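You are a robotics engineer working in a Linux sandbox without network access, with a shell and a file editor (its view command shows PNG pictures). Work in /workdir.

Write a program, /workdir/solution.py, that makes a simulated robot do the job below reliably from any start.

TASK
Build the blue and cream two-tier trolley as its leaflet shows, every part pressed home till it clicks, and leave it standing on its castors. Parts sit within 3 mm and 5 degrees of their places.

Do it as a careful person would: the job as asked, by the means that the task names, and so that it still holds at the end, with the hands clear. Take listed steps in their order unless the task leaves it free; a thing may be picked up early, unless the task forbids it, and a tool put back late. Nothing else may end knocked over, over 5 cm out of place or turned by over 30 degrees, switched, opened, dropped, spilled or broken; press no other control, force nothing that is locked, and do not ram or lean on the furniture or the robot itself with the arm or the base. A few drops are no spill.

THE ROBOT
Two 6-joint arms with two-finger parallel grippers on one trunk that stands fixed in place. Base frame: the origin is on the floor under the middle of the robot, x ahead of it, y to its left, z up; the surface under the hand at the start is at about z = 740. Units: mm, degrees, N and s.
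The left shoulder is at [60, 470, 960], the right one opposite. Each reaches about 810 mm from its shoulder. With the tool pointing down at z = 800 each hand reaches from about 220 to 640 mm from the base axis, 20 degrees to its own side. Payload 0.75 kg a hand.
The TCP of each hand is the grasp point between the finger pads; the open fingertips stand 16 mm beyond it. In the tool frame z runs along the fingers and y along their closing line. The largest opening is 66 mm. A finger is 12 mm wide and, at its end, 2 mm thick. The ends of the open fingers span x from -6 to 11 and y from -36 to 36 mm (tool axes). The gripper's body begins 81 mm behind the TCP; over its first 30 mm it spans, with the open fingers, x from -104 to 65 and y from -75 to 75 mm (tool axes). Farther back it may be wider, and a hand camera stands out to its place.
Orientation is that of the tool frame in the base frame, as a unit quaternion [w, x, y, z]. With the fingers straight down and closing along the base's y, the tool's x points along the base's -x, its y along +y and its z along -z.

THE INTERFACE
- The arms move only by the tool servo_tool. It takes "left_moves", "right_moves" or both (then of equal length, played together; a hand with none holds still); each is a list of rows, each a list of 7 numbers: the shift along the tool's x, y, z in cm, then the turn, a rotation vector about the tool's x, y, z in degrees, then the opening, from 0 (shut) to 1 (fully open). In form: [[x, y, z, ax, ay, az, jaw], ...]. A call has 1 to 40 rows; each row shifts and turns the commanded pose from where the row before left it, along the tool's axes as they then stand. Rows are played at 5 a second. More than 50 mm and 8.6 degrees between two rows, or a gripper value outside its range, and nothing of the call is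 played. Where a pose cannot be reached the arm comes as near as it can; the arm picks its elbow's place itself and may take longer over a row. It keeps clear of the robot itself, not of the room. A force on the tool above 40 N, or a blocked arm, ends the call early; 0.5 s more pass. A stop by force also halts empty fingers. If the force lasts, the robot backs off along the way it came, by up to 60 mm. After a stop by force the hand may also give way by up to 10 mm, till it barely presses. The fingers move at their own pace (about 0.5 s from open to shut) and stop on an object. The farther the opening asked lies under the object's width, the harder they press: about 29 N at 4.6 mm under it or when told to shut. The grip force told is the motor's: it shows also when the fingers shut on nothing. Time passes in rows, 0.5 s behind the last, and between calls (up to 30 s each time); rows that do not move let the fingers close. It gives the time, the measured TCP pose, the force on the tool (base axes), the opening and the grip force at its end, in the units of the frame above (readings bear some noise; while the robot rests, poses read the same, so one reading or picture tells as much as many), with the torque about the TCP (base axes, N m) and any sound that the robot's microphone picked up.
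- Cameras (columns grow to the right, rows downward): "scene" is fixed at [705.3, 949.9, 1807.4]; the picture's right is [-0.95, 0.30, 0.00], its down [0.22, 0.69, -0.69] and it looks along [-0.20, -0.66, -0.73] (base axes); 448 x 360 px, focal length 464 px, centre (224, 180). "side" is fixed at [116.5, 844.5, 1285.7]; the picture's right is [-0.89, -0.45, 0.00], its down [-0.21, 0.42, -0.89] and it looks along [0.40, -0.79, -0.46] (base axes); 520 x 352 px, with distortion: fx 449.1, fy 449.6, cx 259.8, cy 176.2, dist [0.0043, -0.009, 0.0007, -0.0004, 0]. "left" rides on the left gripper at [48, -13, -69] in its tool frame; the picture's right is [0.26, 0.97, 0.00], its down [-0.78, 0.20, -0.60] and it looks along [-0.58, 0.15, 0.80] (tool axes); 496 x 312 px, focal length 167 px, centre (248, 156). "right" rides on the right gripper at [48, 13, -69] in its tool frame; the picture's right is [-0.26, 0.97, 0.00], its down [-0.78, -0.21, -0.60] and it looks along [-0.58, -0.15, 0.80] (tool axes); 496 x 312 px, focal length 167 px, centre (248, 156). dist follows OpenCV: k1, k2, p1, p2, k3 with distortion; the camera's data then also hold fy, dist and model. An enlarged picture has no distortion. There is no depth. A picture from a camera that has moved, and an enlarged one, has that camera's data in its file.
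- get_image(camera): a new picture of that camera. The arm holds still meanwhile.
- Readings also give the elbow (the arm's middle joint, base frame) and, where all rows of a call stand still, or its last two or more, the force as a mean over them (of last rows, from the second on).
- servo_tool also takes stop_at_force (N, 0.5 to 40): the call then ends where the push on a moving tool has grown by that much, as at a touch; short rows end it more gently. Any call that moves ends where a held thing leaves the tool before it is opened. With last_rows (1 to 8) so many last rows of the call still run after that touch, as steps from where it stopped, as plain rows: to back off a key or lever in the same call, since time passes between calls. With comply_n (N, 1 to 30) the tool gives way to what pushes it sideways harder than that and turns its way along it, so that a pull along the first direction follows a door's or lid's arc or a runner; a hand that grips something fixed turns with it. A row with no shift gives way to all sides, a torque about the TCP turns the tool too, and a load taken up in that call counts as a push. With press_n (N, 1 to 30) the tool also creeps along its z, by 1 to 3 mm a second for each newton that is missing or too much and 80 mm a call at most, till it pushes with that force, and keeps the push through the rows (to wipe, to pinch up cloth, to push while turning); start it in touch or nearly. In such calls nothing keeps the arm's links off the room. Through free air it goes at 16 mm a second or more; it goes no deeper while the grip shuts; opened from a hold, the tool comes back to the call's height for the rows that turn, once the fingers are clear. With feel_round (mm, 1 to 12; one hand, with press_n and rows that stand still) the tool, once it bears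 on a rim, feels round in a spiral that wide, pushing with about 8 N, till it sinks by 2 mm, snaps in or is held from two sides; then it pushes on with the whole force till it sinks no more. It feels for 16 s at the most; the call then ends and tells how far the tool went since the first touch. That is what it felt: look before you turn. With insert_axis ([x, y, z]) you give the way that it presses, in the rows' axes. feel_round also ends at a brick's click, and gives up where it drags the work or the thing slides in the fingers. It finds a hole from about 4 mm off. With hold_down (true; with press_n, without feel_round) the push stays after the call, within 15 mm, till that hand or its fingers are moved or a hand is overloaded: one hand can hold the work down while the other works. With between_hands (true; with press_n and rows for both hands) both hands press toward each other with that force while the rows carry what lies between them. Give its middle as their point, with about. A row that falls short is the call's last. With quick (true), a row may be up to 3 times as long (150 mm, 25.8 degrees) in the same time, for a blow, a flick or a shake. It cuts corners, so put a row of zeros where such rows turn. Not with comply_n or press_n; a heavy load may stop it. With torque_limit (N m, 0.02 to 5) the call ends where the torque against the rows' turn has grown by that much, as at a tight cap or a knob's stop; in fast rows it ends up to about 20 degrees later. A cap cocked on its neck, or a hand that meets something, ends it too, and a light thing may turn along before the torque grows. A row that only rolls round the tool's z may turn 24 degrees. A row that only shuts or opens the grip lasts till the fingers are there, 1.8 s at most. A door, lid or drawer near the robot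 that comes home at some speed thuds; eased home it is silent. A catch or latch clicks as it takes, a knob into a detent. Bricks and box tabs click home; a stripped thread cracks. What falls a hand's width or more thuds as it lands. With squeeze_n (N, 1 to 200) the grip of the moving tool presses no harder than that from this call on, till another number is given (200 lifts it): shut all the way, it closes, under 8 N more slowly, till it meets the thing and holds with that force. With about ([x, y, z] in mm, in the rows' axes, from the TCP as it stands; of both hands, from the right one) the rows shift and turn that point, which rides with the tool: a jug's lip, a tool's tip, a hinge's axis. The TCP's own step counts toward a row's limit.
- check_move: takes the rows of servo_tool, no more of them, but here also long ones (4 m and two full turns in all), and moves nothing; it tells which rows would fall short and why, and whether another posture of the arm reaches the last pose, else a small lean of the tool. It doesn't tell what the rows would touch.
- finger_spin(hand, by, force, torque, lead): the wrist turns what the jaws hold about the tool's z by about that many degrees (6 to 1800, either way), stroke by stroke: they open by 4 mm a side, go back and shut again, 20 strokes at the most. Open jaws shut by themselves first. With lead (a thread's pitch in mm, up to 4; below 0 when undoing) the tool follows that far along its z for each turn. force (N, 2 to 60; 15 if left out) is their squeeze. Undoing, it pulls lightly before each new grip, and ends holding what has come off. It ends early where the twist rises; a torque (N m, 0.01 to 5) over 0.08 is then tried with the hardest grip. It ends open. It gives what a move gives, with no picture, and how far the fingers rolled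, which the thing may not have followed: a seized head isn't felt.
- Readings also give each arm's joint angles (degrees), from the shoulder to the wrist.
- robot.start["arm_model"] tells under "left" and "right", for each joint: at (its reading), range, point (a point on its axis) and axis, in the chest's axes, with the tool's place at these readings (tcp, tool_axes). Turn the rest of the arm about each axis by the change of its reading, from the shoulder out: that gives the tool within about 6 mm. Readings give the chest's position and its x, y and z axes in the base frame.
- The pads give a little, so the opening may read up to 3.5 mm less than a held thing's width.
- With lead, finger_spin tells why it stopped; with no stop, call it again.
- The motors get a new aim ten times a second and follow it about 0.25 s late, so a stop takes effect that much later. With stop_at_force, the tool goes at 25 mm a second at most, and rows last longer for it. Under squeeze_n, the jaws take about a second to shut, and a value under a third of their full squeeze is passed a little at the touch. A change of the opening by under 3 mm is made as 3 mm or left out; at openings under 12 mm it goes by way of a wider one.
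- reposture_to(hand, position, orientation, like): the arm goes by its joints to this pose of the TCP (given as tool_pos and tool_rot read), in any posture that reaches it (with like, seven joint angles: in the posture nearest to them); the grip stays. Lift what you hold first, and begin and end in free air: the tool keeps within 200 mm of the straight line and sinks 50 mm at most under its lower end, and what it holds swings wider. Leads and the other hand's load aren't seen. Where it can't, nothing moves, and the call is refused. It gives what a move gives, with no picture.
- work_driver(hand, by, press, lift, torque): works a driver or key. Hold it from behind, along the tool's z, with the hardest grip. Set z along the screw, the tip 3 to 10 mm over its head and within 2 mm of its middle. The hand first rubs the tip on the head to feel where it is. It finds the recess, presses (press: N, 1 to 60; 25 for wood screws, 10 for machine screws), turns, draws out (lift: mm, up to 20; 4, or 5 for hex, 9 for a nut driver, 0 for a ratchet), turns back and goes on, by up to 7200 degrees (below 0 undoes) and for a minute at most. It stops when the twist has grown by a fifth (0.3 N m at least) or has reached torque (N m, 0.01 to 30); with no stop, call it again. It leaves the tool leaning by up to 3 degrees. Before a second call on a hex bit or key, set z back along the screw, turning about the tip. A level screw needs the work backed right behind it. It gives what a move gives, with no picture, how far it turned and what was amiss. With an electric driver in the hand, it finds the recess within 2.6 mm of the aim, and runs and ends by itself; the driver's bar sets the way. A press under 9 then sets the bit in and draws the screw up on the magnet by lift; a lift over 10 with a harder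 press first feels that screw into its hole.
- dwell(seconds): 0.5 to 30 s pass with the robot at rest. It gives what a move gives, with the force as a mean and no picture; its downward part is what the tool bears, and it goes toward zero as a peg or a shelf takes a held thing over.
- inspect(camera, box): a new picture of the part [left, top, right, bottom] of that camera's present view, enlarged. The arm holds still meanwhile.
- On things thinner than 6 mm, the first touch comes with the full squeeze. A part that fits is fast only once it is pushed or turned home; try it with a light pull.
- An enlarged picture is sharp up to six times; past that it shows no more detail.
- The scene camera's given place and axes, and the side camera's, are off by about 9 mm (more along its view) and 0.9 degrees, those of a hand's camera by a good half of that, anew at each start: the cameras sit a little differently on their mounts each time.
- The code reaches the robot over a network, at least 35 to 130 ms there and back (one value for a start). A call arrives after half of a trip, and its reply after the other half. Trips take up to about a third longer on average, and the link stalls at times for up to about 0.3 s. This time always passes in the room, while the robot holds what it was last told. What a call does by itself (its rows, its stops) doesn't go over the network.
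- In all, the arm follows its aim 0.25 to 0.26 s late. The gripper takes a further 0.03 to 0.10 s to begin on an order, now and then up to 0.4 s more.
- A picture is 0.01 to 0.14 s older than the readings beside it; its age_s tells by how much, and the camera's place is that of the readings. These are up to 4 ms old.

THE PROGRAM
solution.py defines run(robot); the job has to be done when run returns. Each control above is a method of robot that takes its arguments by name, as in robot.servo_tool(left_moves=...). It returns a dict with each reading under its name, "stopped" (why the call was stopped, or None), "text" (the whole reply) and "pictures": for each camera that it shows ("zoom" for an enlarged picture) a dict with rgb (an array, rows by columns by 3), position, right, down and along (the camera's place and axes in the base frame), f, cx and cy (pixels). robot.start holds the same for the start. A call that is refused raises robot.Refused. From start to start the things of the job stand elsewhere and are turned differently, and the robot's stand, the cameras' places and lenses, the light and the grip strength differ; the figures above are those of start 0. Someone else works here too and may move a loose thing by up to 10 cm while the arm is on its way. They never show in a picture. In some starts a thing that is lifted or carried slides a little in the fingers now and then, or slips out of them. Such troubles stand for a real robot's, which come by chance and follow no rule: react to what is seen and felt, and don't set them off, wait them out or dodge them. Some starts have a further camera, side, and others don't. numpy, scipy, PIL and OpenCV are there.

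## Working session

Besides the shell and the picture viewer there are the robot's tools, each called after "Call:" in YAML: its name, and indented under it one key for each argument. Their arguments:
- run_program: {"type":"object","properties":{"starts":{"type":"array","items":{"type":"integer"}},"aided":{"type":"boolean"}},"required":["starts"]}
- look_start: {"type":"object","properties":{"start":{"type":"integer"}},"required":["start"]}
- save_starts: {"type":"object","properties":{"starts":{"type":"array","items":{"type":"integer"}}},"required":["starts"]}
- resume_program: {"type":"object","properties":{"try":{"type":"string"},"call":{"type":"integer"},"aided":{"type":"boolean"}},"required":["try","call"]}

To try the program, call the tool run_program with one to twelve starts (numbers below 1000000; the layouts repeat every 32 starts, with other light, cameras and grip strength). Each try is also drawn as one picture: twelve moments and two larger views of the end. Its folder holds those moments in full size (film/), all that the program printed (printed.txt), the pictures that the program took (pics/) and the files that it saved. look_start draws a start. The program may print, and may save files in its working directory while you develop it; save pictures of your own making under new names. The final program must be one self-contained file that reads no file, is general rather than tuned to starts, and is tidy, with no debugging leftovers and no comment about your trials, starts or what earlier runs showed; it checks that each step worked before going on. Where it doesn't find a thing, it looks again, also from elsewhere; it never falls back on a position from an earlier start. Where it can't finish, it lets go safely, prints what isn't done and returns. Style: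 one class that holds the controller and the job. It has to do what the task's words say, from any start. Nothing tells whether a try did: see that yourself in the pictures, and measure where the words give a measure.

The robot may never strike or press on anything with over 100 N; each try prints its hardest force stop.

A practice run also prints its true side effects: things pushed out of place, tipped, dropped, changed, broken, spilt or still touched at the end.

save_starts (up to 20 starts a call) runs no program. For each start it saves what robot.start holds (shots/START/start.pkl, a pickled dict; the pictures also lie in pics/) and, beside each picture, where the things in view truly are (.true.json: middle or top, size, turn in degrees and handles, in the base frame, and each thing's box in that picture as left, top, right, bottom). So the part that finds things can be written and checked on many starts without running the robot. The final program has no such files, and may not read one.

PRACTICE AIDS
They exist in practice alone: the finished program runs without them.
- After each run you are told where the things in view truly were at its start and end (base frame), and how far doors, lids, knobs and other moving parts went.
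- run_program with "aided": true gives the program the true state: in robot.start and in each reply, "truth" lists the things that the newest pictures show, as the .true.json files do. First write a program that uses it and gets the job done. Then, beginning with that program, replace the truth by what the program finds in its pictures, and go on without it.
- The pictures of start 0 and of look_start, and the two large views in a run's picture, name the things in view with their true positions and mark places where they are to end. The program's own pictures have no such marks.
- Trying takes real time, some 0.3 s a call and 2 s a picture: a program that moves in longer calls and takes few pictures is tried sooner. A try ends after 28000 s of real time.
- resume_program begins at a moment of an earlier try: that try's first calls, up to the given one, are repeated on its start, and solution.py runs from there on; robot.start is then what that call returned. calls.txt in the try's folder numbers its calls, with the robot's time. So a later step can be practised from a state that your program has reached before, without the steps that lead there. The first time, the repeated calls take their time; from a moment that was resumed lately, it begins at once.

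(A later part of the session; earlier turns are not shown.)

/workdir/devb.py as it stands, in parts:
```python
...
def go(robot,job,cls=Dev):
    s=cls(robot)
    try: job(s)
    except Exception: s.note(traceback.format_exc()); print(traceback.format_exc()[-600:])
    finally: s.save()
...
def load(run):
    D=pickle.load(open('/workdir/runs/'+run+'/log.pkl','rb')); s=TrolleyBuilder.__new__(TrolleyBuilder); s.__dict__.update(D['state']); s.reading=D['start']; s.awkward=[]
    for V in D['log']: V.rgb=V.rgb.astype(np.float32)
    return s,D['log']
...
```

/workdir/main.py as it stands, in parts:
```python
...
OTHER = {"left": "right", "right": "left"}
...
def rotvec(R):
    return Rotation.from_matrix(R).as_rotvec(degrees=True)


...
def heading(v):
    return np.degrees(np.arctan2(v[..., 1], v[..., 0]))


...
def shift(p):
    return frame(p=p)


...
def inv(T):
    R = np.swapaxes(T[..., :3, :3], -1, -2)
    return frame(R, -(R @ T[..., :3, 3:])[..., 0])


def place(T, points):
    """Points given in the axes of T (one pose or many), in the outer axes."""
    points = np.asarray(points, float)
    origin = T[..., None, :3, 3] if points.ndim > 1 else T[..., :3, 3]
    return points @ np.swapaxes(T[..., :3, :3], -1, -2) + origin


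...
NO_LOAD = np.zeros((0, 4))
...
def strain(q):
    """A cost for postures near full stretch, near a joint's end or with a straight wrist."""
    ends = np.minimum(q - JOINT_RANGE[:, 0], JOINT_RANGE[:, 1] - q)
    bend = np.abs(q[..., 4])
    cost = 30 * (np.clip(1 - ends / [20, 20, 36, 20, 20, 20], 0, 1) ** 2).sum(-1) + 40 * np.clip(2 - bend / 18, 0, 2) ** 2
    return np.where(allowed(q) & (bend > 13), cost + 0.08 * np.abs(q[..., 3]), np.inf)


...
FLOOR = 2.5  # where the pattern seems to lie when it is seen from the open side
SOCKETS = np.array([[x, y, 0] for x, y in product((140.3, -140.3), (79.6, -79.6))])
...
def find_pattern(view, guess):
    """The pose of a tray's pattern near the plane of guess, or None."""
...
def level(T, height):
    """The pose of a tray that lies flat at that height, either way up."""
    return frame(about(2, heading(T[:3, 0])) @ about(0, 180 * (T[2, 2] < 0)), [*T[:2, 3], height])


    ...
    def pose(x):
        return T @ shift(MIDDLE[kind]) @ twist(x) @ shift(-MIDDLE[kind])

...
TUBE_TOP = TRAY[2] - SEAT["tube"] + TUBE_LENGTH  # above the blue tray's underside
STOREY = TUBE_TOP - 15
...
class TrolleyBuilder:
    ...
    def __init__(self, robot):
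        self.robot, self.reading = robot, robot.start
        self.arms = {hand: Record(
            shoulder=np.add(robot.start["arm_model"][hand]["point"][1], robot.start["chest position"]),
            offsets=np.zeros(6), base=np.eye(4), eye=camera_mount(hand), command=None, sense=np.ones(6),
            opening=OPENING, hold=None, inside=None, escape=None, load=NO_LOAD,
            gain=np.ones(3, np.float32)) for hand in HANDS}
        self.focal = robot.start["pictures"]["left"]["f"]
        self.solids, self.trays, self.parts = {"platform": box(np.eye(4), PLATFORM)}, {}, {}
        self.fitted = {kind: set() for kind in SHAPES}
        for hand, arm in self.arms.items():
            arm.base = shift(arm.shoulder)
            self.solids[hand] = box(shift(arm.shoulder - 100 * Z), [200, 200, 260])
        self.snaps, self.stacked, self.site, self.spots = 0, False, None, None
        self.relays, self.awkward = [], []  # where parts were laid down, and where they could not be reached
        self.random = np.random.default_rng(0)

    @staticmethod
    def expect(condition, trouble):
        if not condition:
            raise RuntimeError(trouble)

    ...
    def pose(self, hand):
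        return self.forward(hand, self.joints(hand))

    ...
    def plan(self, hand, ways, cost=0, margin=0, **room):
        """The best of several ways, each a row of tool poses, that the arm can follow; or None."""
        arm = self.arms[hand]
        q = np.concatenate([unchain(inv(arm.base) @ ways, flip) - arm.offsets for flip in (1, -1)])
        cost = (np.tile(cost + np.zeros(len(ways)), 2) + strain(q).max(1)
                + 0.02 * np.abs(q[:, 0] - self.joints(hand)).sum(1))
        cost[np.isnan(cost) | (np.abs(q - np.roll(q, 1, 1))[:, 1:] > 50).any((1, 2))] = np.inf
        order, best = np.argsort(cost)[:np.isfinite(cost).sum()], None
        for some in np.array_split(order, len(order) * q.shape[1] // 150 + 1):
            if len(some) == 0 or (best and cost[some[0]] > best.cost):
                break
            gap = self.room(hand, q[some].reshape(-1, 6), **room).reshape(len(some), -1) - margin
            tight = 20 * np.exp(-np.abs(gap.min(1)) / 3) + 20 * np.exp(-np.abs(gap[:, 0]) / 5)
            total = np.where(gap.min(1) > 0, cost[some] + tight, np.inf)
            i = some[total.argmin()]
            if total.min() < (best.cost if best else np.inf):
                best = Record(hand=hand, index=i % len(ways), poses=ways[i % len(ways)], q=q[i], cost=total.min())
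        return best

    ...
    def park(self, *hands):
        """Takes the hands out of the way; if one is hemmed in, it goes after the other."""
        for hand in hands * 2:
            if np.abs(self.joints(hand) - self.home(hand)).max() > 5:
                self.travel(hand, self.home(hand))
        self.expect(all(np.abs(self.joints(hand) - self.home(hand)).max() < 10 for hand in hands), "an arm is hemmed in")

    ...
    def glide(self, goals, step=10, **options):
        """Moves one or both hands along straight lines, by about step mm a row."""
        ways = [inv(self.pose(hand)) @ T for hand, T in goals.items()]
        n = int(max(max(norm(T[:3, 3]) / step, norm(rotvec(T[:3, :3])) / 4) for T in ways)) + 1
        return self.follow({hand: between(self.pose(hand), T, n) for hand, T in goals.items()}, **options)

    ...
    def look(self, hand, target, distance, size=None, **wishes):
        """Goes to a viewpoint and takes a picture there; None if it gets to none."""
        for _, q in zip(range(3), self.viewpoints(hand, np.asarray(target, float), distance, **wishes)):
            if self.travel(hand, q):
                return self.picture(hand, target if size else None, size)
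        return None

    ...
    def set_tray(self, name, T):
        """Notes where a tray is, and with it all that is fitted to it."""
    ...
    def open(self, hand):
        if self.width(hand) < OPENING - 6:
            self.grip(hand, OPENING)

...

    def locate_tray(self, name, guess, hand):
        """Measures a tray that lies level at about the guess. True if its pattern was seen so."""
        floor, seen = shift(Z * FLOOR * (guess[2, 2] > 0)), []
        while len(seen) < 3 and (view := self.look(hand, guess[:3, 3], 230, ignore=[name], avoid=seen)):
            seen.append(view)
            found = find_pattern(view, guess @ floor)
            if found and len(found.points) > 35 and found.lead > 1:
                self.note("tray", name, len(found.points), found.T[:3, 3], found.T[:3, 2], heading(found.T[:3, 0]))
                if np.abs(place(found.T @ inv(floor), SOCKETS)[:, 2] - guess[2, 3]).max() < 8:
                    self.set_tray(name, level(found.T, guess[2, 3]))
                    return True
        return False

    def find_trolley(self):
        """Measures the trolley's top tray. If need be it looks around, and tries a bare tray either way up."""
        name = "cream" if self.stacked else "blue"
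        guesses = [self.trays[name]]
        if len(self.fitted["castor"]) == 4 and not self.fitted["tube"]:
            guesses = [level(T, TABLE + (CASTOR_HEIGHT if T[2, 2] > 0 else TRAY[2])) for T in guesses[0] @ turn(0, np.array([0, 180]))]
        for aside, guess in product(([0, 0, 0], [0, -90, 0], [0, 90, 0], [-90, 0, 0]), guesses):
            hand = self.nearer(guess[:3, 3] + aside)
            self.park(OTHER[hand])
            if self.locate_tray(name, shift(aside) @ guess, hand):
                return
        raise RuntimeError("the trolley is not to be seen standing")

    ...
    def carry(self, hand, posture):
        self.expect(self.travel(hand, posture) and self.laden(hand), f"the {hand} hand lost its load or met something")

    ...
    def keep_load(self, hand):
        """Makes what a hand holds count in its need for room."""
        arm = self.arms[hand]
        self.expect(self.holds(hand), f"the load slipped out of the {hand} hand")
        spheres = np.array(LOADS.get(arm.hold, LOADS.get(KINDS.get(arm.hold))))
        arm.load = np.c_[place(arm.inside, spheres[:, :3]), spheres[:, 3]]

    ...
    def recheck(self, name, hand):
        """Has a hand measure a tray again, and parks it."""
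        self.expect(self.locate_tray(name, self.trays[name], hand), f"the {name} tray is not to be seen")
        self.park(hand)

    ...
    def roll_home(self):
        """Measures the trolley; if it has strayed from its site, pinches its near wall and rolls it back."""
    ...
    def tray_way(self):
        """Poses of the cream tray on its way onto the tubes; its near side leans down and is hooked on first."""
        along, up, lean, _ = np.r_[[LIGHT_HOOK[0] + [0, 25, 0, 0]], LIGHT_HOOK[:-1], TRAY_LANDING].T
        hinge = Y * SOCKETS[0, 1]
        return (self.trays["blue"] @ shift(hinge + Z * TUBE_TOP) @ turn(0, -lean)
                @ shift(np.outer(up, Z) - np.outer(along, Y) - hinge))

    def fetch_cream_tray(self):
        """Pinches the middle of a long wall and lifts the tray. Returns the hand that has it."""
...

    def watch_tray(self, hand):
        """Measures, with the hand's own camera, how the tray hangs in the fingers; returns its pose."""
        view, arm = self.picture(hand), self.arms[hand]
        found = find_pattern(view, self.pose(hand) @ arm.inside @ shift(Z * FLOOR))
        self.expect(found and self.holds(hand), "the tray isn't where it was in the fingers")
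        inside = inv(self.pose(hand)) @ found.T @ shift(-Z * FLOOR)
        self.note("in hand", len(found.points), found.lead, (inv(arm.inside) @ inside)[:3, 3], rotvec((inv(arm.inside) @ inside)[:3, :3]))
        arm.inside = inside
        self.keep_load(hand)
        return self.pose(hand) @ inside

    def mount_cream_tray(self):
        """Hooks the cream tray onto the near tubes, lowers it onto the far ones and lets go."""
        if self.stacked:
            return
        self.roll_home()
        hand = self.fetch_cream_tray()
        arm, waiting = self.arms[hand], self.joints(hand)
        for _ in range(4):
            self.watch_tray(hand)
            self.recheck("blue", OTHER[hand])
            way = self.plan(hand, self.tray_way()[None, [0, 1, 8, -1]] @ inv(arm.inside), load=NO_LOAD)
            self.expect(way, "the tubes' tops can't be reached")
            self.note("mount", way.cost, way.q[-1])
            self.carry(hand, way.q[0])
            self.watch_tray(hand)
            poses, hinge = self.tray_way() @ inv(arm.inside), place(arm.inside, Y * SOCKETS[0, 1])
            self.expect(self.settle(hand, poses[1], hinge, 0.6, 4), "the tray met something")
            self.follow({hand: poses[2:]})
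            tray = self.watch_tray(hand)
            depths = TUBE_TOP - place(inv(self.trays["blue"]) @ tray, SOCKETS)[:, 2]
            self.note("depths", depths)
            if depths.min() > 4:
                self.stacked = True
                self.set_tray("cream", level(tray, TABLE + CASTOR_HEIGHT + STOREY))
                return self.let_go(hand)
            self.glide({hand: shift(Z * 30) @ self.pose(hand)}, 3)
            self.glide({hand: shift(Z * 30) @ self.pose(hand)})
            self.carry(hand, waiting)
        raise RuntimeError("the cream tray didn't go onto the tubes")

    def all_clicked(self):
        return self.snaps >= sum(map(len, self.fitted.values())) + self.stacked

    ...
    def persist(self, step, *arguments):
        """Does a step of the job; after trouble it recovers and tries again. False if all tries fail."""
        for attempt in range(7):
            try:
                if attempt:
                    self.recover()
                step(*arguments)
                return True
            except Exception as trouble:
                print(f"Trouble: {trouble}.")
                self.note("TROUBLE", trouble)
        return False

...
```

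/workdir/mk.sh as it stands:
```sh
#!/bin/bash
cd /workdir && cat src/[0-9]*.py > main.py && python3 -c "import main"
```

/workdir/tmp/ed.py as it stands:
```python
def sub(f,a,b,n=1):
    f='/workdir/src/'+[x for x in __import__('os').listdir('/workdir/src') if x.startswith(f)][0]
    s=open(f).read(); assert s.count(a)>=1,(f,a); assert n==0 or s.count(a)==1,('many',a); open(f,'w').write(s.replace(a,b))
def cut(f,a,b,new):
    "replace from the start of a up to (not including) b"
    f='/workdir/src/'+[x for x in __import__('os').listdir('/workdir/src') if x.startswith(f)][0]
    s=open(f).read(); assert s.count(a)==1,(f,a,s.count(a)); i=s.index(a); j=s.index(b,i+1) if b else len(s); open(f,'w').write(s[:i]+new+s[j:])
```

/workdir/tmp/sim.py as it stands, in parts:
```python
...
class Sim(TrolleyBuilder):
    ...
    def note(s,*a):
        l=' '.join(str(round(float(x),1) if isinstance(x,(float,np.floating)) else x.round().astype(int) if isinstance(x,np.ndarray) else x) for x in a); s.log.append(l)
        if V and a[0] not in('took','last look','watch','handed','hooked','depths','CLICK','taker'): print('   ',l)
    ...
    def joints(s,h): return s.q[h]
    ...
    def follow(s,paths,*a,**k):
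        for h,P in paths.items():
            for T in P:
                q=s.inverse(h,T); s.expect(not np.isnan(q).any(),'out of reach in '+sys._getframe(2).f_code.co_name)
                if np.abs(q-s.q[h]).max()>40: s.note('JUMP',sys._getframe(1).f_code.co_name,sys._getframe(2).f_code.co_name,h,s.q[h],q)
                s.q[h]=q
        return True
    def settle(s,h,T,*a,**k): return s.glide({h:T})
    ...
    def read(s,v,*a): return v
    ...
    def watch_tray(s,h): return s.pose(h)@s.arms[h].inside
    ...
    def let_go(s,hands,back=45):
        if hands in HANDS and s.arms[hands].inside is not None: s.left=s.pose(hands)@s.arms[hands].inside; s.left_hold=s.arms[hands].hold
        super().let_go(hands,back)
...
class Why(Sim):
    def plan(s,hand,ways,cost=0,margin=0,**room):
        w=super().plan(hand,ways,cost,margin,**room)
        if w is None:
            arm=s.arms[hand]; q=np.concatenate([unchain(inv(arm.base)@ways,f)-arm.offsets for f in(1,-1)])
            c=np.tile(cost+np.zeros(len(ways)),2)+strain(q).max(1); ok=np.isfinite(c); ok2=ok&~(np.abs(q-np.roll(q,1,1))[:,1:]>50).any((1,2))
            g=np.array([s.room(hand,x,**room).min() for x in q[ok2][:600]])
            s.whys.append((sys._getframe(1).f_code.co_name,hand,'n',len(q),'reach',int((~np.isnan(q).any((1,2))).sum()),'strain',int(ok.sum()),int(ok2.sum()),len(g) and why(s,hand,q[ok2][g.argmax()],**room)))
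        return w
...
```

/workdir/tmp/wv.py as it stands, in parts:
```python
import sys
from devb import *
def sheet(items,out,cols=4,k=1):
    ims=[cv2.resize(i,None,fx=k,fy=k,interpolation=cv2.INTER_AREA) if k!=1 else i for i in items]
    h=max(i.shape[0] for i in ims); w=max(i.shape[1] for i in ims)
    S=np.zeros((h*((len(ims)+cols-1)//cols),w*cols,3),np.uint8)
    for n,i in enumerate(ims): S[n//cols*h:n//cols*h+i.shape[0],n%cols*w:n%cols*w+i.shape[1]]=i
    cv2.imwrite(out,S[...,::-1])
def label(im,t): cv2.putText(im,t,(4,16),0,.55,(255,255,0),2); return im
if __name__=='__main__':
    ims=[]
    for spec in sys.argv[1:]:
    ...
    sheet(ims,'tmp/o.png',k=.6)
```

```bash
cd /workdir; ./py tmp/wv.py 057_start50:156,157 057_start48:183,185 057_start46:177,178,182,207 057_start42:150,151,155,179; ./py - <<'E'
from devb import *
for run,vs in (('057_start46',(177,178,182,186,190,207)),('057_start42',(150,151,155,159,179))):
    s,L=load(run)
    for v in vs:
        print(run,v,[(t['name'][:10],t['centre'],t.get('yaw'),t.get('tilt')) for t in L[v].truth if 'tray' in t['name']])
E
```

```text
057_start46 177 [('blue troll', [461.0, -25.0, 792.0], -88.0, 0), ('cream trol', [429.0, -25.0, 1051.0], 93.0, 24)]
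057_start46 178 [('blue troll', [467.0, -27.0, 792.0], -89.0, 0), ('cream trol', [460.0, -25.0, 991.0], 92.0, 1)]
057_start46 182 [('blue troll', [468.0, -27.0, 792.0], -90.0, 0), ('cream trol', [466.0, -27.0, 988.0], 91.0, 1)]
057_start46 186 [('blue troll', [466.0, -29.0, 792.0], -90.0, 0), ('cream trol', [468.0, -26.0, 990.0], 90.0, 0)]
057_start46 190 [('blue troll', [464.0, -28.0, 792.0], -90.0, 0), ('cream trol', [464.0, -28.0, 986.0], 90.0, 1)]
057_start46 207 [('blue troll', [463.0, -26.0, 792.0], -89.0, 0), ('cream trol', [463.0, -27.0, 979.0], 91.0, 2)]
057_start42 150 [('blue troll', [454.0, 0.0, 792.0], -91.0, 0), ('cream trol', [419.0, 4.0, 1049.0], -91.0, 24)]
057_start42 151 [('blue troll', [455.0, -1.0, 792.0], -91.0, 0), ('cream trol', [455.0, -1.0, 986.0], -91.0, 1)]
057_start42 155 [('blue troll', [457.0, 0.0, 792.0], -91.0, 0), ('cream trol', [456.0, 0.0, 984.0], -91.0, 1)]
057_start42 159 [('blue troll', [460.0, 0.0, 792.0], -91.0, 0), ('cream trol', [459.0, 0.0, 984.0], -91.0, 1)]
057_start42 179 [('blue troll', [459.0, -1.0, 792.0], -91.0, 0), ('cream trol', [459.0, -1.0, 977.0], 89.0, 1)]
```

View /workdir/tmp/o.png

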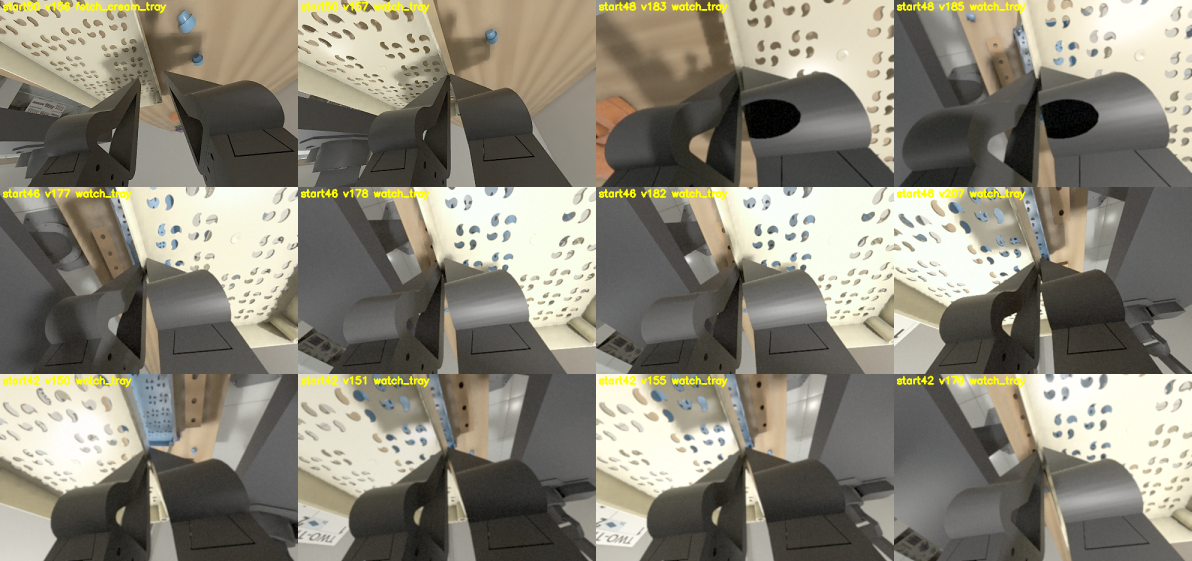

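```bash
cd /workdir; ./py - <<'E'
from ed import *
cut('60','    def locate_tray(self','    def find_trolley','''    def sight_tray(self, name, guess, hand):
        """Yields poses of a tray near the guess, as a hand sees its pattern from up to three sides."""
        floor, seen = shift(Z * FLOOR * (guess[2, 2] > 0)), []
        while len(seen) < 3 and (view := self.look(hand, guess[:3, 3], 230, ignore=[name], avoid=seen)):
            seen.append(view)
            found = find_pattern(view, guess @ floor)
            if found and len(found.points) > 35 and found.lead > 1:
                self.note("tray", name, len(found.points), found.T[:3, 3], found.T[:3, 2], heading(found.T[:3, 0]))
                yield found.T @ inv(floor)

    def locate_tray(self, name, guess, hand):
        """Measures a tray that lies level at about the guess. True if its pattern was seen so."""
        for T in self.sight_tray(name, guess, hand):
            if np.abs(place(T, SOCKETS)[:, 2] - guess[2, 3]).max() < 8:
                self.set_tray(name, level(T, guess[2, 3]))
                return True
        return False

''')
cut('70','    def watch_tray(self','    def all_clicked','''    def watch_tray(self, hand):
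        """Has the other hand measure how the tray hangs in the fingers; returns its pose."""
        arm = self.arms[hand]
        T = next(self.sight_tray("cream", self.pose(hand) @ arm.inside, OTHER[hand]), None)
        self.park(OTHER[hand])
        self.expect(T is not None, "the tray isn't where it was in the fingers")
        self.note("in hand", (inv(self.pose(hand) @ arm.inside) @ T)[:3, 3], rotvec((inv(self.pose(hand) @ arm.inside) @ T)[:3, :3]))
        arm.inside = inv(self.pose(hand)) @ T
        self.keep_load(hand)
        return T

    def lands(self, hand):
        """Whether all the held tray's sockets are on the tubes; if only just, it is first lowered farther."""
        for again in (False, True):
            tray = self.watch_tray(hand)
            depths = TUBE_TOP - place(inv(self.trays["blue"]) @ tray, SOCKETS)[:, 2]
            self.note("depths", depths)
            if again or depths.min() > 4 or depths.max() < 2.5:
                return depths.min() > 4
            self.glide({hand: level(tray, self.site[2, 3] + TUBE_TOP - 12) @ inv(self.arms[hand].inside)}, 3)

    def mount_cream_tray(self):
        """Hooks the cream tray onto the near tubes, lowers it onto the far ones and lets go."""
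        if self.stacked:
            return
        self.roll_home()
        hand = self.fetch_cream_tray()
        arm, waiting = self.arms[hand], self.joints(hand)
        for aside in (0, 0, 2, -2, 3.5):
            self.recheck("blue", OTHER[hand])
            way = self.plan(hand, self.tray_way()[None, [0, 1, 8, -1]] @ inv(arm.inside), load=NO_LOAD)
            self.expect(way, "the tubes' tops can't be reached")
            self.note("mount", way.cost, way.q[-1])
            self.carry(hand, way.q[0])
            self.watch_tray(hand)
            poses, hinge = shift(-X * aside) @ self.tray_way() @ inv(arm.inside), place(arm.inside, Y * SOCKETS[0, 1])
            self.expect(self.settle(hand, poses[1], hinge, 0.6, 4), "the tray met something")
            self.follow({hand: poses[2:]})
            if self.lands(hand):
                self.stacked = True
                self.set_tray("cream", level(self.pose(hand) @ arm.inside, self.site[2, 3] + STOREY))
                return self.let_go(hand)
            self.glide({hand: shift(Z * 30) @ self.pose(hand)}, 3)
            self.glide({hand: shift(Z * 30) @ self.pose(hand)})
            self.carry(hand, waiting)
        raise RuntimeError("the cream tray didn't go onto the tubes")

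''')
E
./mk.sh; cat tmp/sim.py | head -120; cat sims.sh
```

```text
# offline ideal-robot harness: python3 tmp/sim.py [-v] layouts...
import sys; sys.path.insert(0,'/workdir')
from devb import *
import main,json,glob
V='-v' in sys.argv
LEAF={0:(150,0),1:(144,-48),2:(125,-15),4:(158,22),5:(160,48),6:(150,3),13:(150,-12),19:(148,20)}
def truth(n):
    L={}
    for f in glob.glob('/workdir/shots/%d/pics/*.true.json'%n):
        for t in json.load(open(f))['things']: L[(t['name'],tuple(np.round(t['centre'],0)))]=t
    return list(L.values())
main.agreement=lambda *a:1
main.find_pattern=lambda *a:None
main.track=lambda v,T,k,p:(T,1)
main.support=lambda *a:1
main.slipped=lambda v,T,g:(0,T)
main.swivel=lambda *a:0
main.find_pattern=lambda v,g:Record(T=g,points=[0]*99,lead=5)
main.print=lambda *a:0
class Sim(TrolleyBuilder):
    def __init__(s,n):
        class R: start=pickle.load(open('/workdir/shots/0/start.pkl','rb')); Refused=KeyError
        super().__init__(R); s.n=n; s.q={h:s.home(h) for h in HANDS}; s.log=[]; s.moves=0
    def note(s,*a):
        l=' '.join(str(round(float(x),1) if isinstance(x,(float,np.floating)) else x.round().astype(int) if isinstance(x,np.ndarray) else x) for x in a); s.log.append(l)
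        if V and a[0] not in('took','last look','watch','handed','hooked','depths','CLICK','taker'): print('   ',l)
    def mark(s,*a): pass
    def survey(s):
        L=truth(s.n); get=lambda n:[t for t in L if t['name']==n]
        x0,y0,_=get('blue trolley tray')[0]['centre']; s.set_tray('blue',frame(about(2,90)@about(0,180),[x0,y0,774]))
        t=get('cream trolley tray')[0]; s.set_tray('cream',frame(about(2,t['yaw']),[*t['centre'][:2],740]))
        dx,dy=LEAF.get(s.n,(135,0)); s.solids['leaflet']=box(shift([x0+dx,y0+dy,740])@turn(1,22)@shift([100,0,150]),[200,445,380])
        for name,p in(('cap strip',(x0-180,y0-40)),('castor block',(x0-155,y0+310))): z=BLOCKS[name][1]; s.solids[name]=box(frame(about(2,90),[*p,740+z[2]/2]),z)
        s.world=[]
        for t in get('blue castor'):
            try: T=castor_truth(L,np.array(t['centre'])); assert norm(place(T,Z*9)-t['centre'])<3
            except Exception: T=frame(about(2,t['yaw']+90)@about(1,59),t['centre'])@shift(-Z*9)
            s.register('castor',place(T,MIDDLE['castor']),T)
        for t in get('blue end cap'): T=frame(about(2,t['yaw']+90)@about(1,90),t['centre'])@shift(-Z*11); s.register('cap',place(T,MIDDLE['cap']),T)
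        tubes=[frame(about(2,(t['yaw']+180)%180-90)@about(1,90),t['centre'])@shift(-Z*90) for t in get('cream tube')]
        s.find_tubes=lambda *a:[]; s.list_tubes(tubes)
        s.spots=flat(grid(np.arange(x0-250+35,620,10),np.arange(-400,y0+460,10)).T,TABLE)
        s.site=s.choose_site(); s.count={k:sum(p.kind==k for p in s.parts.values()) for k in SHAPES}
    def joints(s,h): return s.q[h]
    def width(s,h): a=s.arms[h]; return a.opening or (np.mean(HOLDS[a.hold][1:]) if a.hold else 0)
    def swing(s,h,q): s.q[h]=q; return True
    def call(s,*a,**k): return True
    def follow(s,paths,*a,**k):
        for h,P in paths.items():
            for T in P:
                q=s.inverse(h,T); s.expect(not np.isnan(q).any(),'out of reach in '+sys._getframe(2).f_code.co_name)
                if np.abs(q-s.q[h]).max()>40: s.note('JUMP',sys._getframe(1).f_code.co_name,sys._getframe(2).f_code.co_name,h,s.q[h],q)
                s.q[h]=q
        return True
    def settle(s,h,T,*a,**k): return s.glide({h:T})
    def push(s,*a,**k): s.snaps+=1; return True
    def picture(s,h,*a,**k): return Record(T=s.pose(h)@s.arms[h].eye)
    def covered(s,*a): pass
    def read(s,v,*a): return v
    def scan(s,*a): return []
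    def find_blue_things(s,*a): pass
    def watch_tray(s,h): return s.pose(h)@s.arms[h].inside
    def measure(s,name,hand):
        p=s.parts[name]; s.expect(s.look_round(3,hand,p.point,160,120,ignore=[name]),'no view of part %s'%p.point); return name
    def find_tube(s): return min(s.loose('tube'),key=lambda n:norm(s.parts[n].point-s.trays['blue'][:3,3]))
    def let_go(s,hands,back=45):
        if hands in HANDS and s.arms[hands].inside is not None: s.left=s.pose(hands)@s.arms[hands].inside; s.left_hold=s.arms[hands].hold
        super().let_go(hands,back)
    def register(s,kind,point,T=None):
        if T is None:
            s.moves+=1; yaw=heading(s.left[:3,2])
            if kind=='cap': T=frame(about(2,yaw)@about(1,90),[*point[:2],749.1])@shift(-MIDDLE[kind])
            else:
                yaw=float([l for l in s.log if l.startswith('lay')][-1].split(']')[1].split()[0]); T=frame(about(2,yaw)@about(1,59))@shift(-MIDDLE[kind]); T=shift([*point[:2],740-place(T,np.vstack(SHAPES[kind]))[:,2].min()])@T
        return super().register(kind,point,T)
    def persist(s,step,*a): s.step=(step.__name__,*a); step(*a); return True
if __name__=='__main__':
  for n in [int(a) for a in sys.argv[1:] if a!='-v'] or range(20):
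    s=Sim(n); t0=time.time()
    try: s.build(); r='ok'
    except (RuntimeError,ValueError) as e: r='FAIL %s %s | %s'%(s.step,e,s.log[-1][:90] if s.log else '')
    print(n,r,'moves',s.moves,'stuck',sum(l.startswith('grasps') and l.endswith('[]') for l in s.log),'jumps',sum('JUMP' in l for l in s.log),'%.0fs'%(time.time()-t0),flush=True)
def why(s,hand,q,opening=None,load=None,ignore=()):
    "the tightest (gap, solid, sphere index, pose index) of postures q"
    c,r=s.body(hand,np.atleast_2d(q),opening,load); out=[]
    S=dict(s.solids); S['table']=box(shift([500,0,TABLE-503]),[3000,3000,1000])
    for n,b in S.items():
        if n not in ignore: d=box_distance(b,c)-r; i=np.unravel_index(d.argmin(),d.shape); out.append((round(d.min(),1),n,int(i[1]),int(i[0])))
    if 'arm' not in ignore:
        o,z=s.body(OTHER[hand],s.joints(OTHER[hand])); d=norm(c[:,:,None]-o)-z-r[:,None]-25; out.append((round(d.min(),1),'arm'))
    return [(float(a),*b) for a,*b in sorted(out)[:2]]
class Why(Sim):
    def plan(s,hand,ways,cost=0,margin=0,**room):
        w=super().plan(hand,ways,cost,margin,**room)
        if w is None:
            arm=s.arms[hand]; q=np.concatenate([unchain(inv(arm.base)@ways,f)-arm.offsets for f in(1,-1)])
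            c=np.tile(cost+np.zeros(len(ways)),2)+strain(q).max(1); ok=np.isfinite(c); ok2=ok&~(np.abs(q-np.roll(q,1,1))[:,1:]>50).any((1,2))
            g=np.array([s.room(hand,x,**room).min() for x in q[ok2][:600]])
            s.whys.append((sys._getframe(1).f_code.co_name,hand,'n',len(q),'reach',int((~np.isnan(q).any((1,2))).sum()),'strain',int(ok.sum()),int(ok2.sum()),len(g) and why(s,hand,q[ok2][g.argmax()],**room)))
        return w
    def route(s,hand,start,goal):
        try: return super().route(hand,start,goal)
        except RuntimeError: s.whys.append(('route',sys._getframe(2).f_code.co_name,s.joints(hand).round(),why(s,hand,s.joints(hand)),goal.round(),why(s,hand,goal))); raise
def explain(n,k=1):
    s=Why(n); s.whys=[]
    try: s.build(); print(n,'ok')
    except (RuntimeError,ValueError) as e:
        print(n,s.step,e,'site',s.site is not None and s.site[:2,3])
        for w in s.whys[-k:]: print('    ',*w)
    return s
def plan_view(s,k=.5):
    im=np.full((int(620*k),int(1300*k),3),255,np.uint8); uv=lambda p:np.c_[(620-p[:,1])*k,(800-p[:,0])*k].astype(np.int32)
    for n,b in s.solids.items():
        if n in HANDS or n=='platform': continue
        c=corners(b); 
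        if n=='leaflet': c=place(b.T,[[-100,y*b.half[1],z] for y in(1,-1) for z in(-150,-140)])
        col=(200,0,0) if n.startswith('blue') else (0,0,255) if n in s.parts and s.parts[n].kind=='cap' else (0,140,0) if n in s.parts and s.parts[n].kind=='castor' else (90,90,90)
        cv2.polylines(im,[cv2.convexHull(uv(c))],True,col,1)
    if s.site is not None: cv2.polylines(im,[cv2.convexHull(uv(corners(tray_box(s.site))))],True,(255,0,255),1)
    for h in HANDS: cv2.circle(im,tuple(uv(s.arms[h].shoulder[None])[0].tolist()),int(650*k),(200,200,200),1)
export OMP_NUM_THREADS=1; cd /workdir; (./py tmp/sim.py 0 1 2 3 4 5 6 7 8 9 > tmp/s1.txt 2>&1 &  ./py tmp/sim.py 10 11 12 13 14 15 16 17 18 19 > tmp/s2.txt 2>&1; wait); cat tmp/s1.txt tmp/s2.txt | cut -c1-200
```

```bash
cd /workdir; ./py - <<'E'
from ed import *
sub('50','''        self.random = np.random.default_rng(0)
''','''        self.random, self.retries = np.random.default_rng(0), 0
''')
sub('50','''        """The best of several ways, each a row of tool poses, that the arm can follow; or None."""
''','''        """The best of several ways, each a row of tool poses, that the arm can follow; or None.

        The more often a step has failed, the more chance has a say.
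        """
''')
sub('50','''        cost = (np.tile(cost + np.zeros(len(ways)), 2) + strain(q).max(1)
''','''        cost = (np.tile(cost + 7 * self.retries * self.random.random(len(ways)), 2) + strain(q).max(1)
''')
sub('70','''        for attempt in range(7):
            try:
                if attempt:
''','''        for self.retries in range(7):
            try:
                if self.retries:
''')
s=open('tmp/sim.py').read()
s=s.replace("    def watch_tray(s,h): return s.pose(h)@s.arms[h].inside\n","").replace("main.support=","main.track_tube=lambda v,T,g:(T,1)\nmain.support=")
open('tmp/sim.py','w').write(s)
s=open('devb.py').read().replace("s.awkward=[]","s.awkward=[]; s.retries=0"); open('devb.py','w').write(s)
E
./mk.sh; time bash sims.sh
```

```text
0 ok moves 8 stuck 0 jumps 0 17s
1 ok moves 7 stuck 0 jumps 0 17s
2 ok moves 8 stuck 0 jumps 0 15s
3 ok moves 5 stuck 0 jumps 0 17s
4 ok moves 9 stuck 3 jumps 0 15s
5 ok moves 6 stuck 0 jumps 0 13s
6 ok moves 6 stuck 0 jumps 0 12s
7 ok moves 7 stuck 1 jumps 0 14s
8 ok moves 8 stuck 0 jumps 0 14s
9 ok moves 7 stuck 0 jumps 0 14s
10 ok moves 5 stuck 0 jumps 0 12s
11 ok moves 6 stuck 0 jumps 0 32s
12 ok moves 5 stuck 1 jumps 0 14s
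13 ok moves 7 stuck 1 jumps 0 15s
14 ok moves 4 stuck 0 jumps 0 12s
15 ok moves 8 stuck 0 jumps 0 15s
16 ok moves 7 stuck 0 jumps 0 15s
17 ok moves 8 stuck 0 jumps 0 13s
18 ok moves 8 stuck 0 jumps 0 18s
19 ok moves 8 stuck 4 jumps 0 14s
real	2m40.484s
user	4m48.170s
sys	0m5.421s
```

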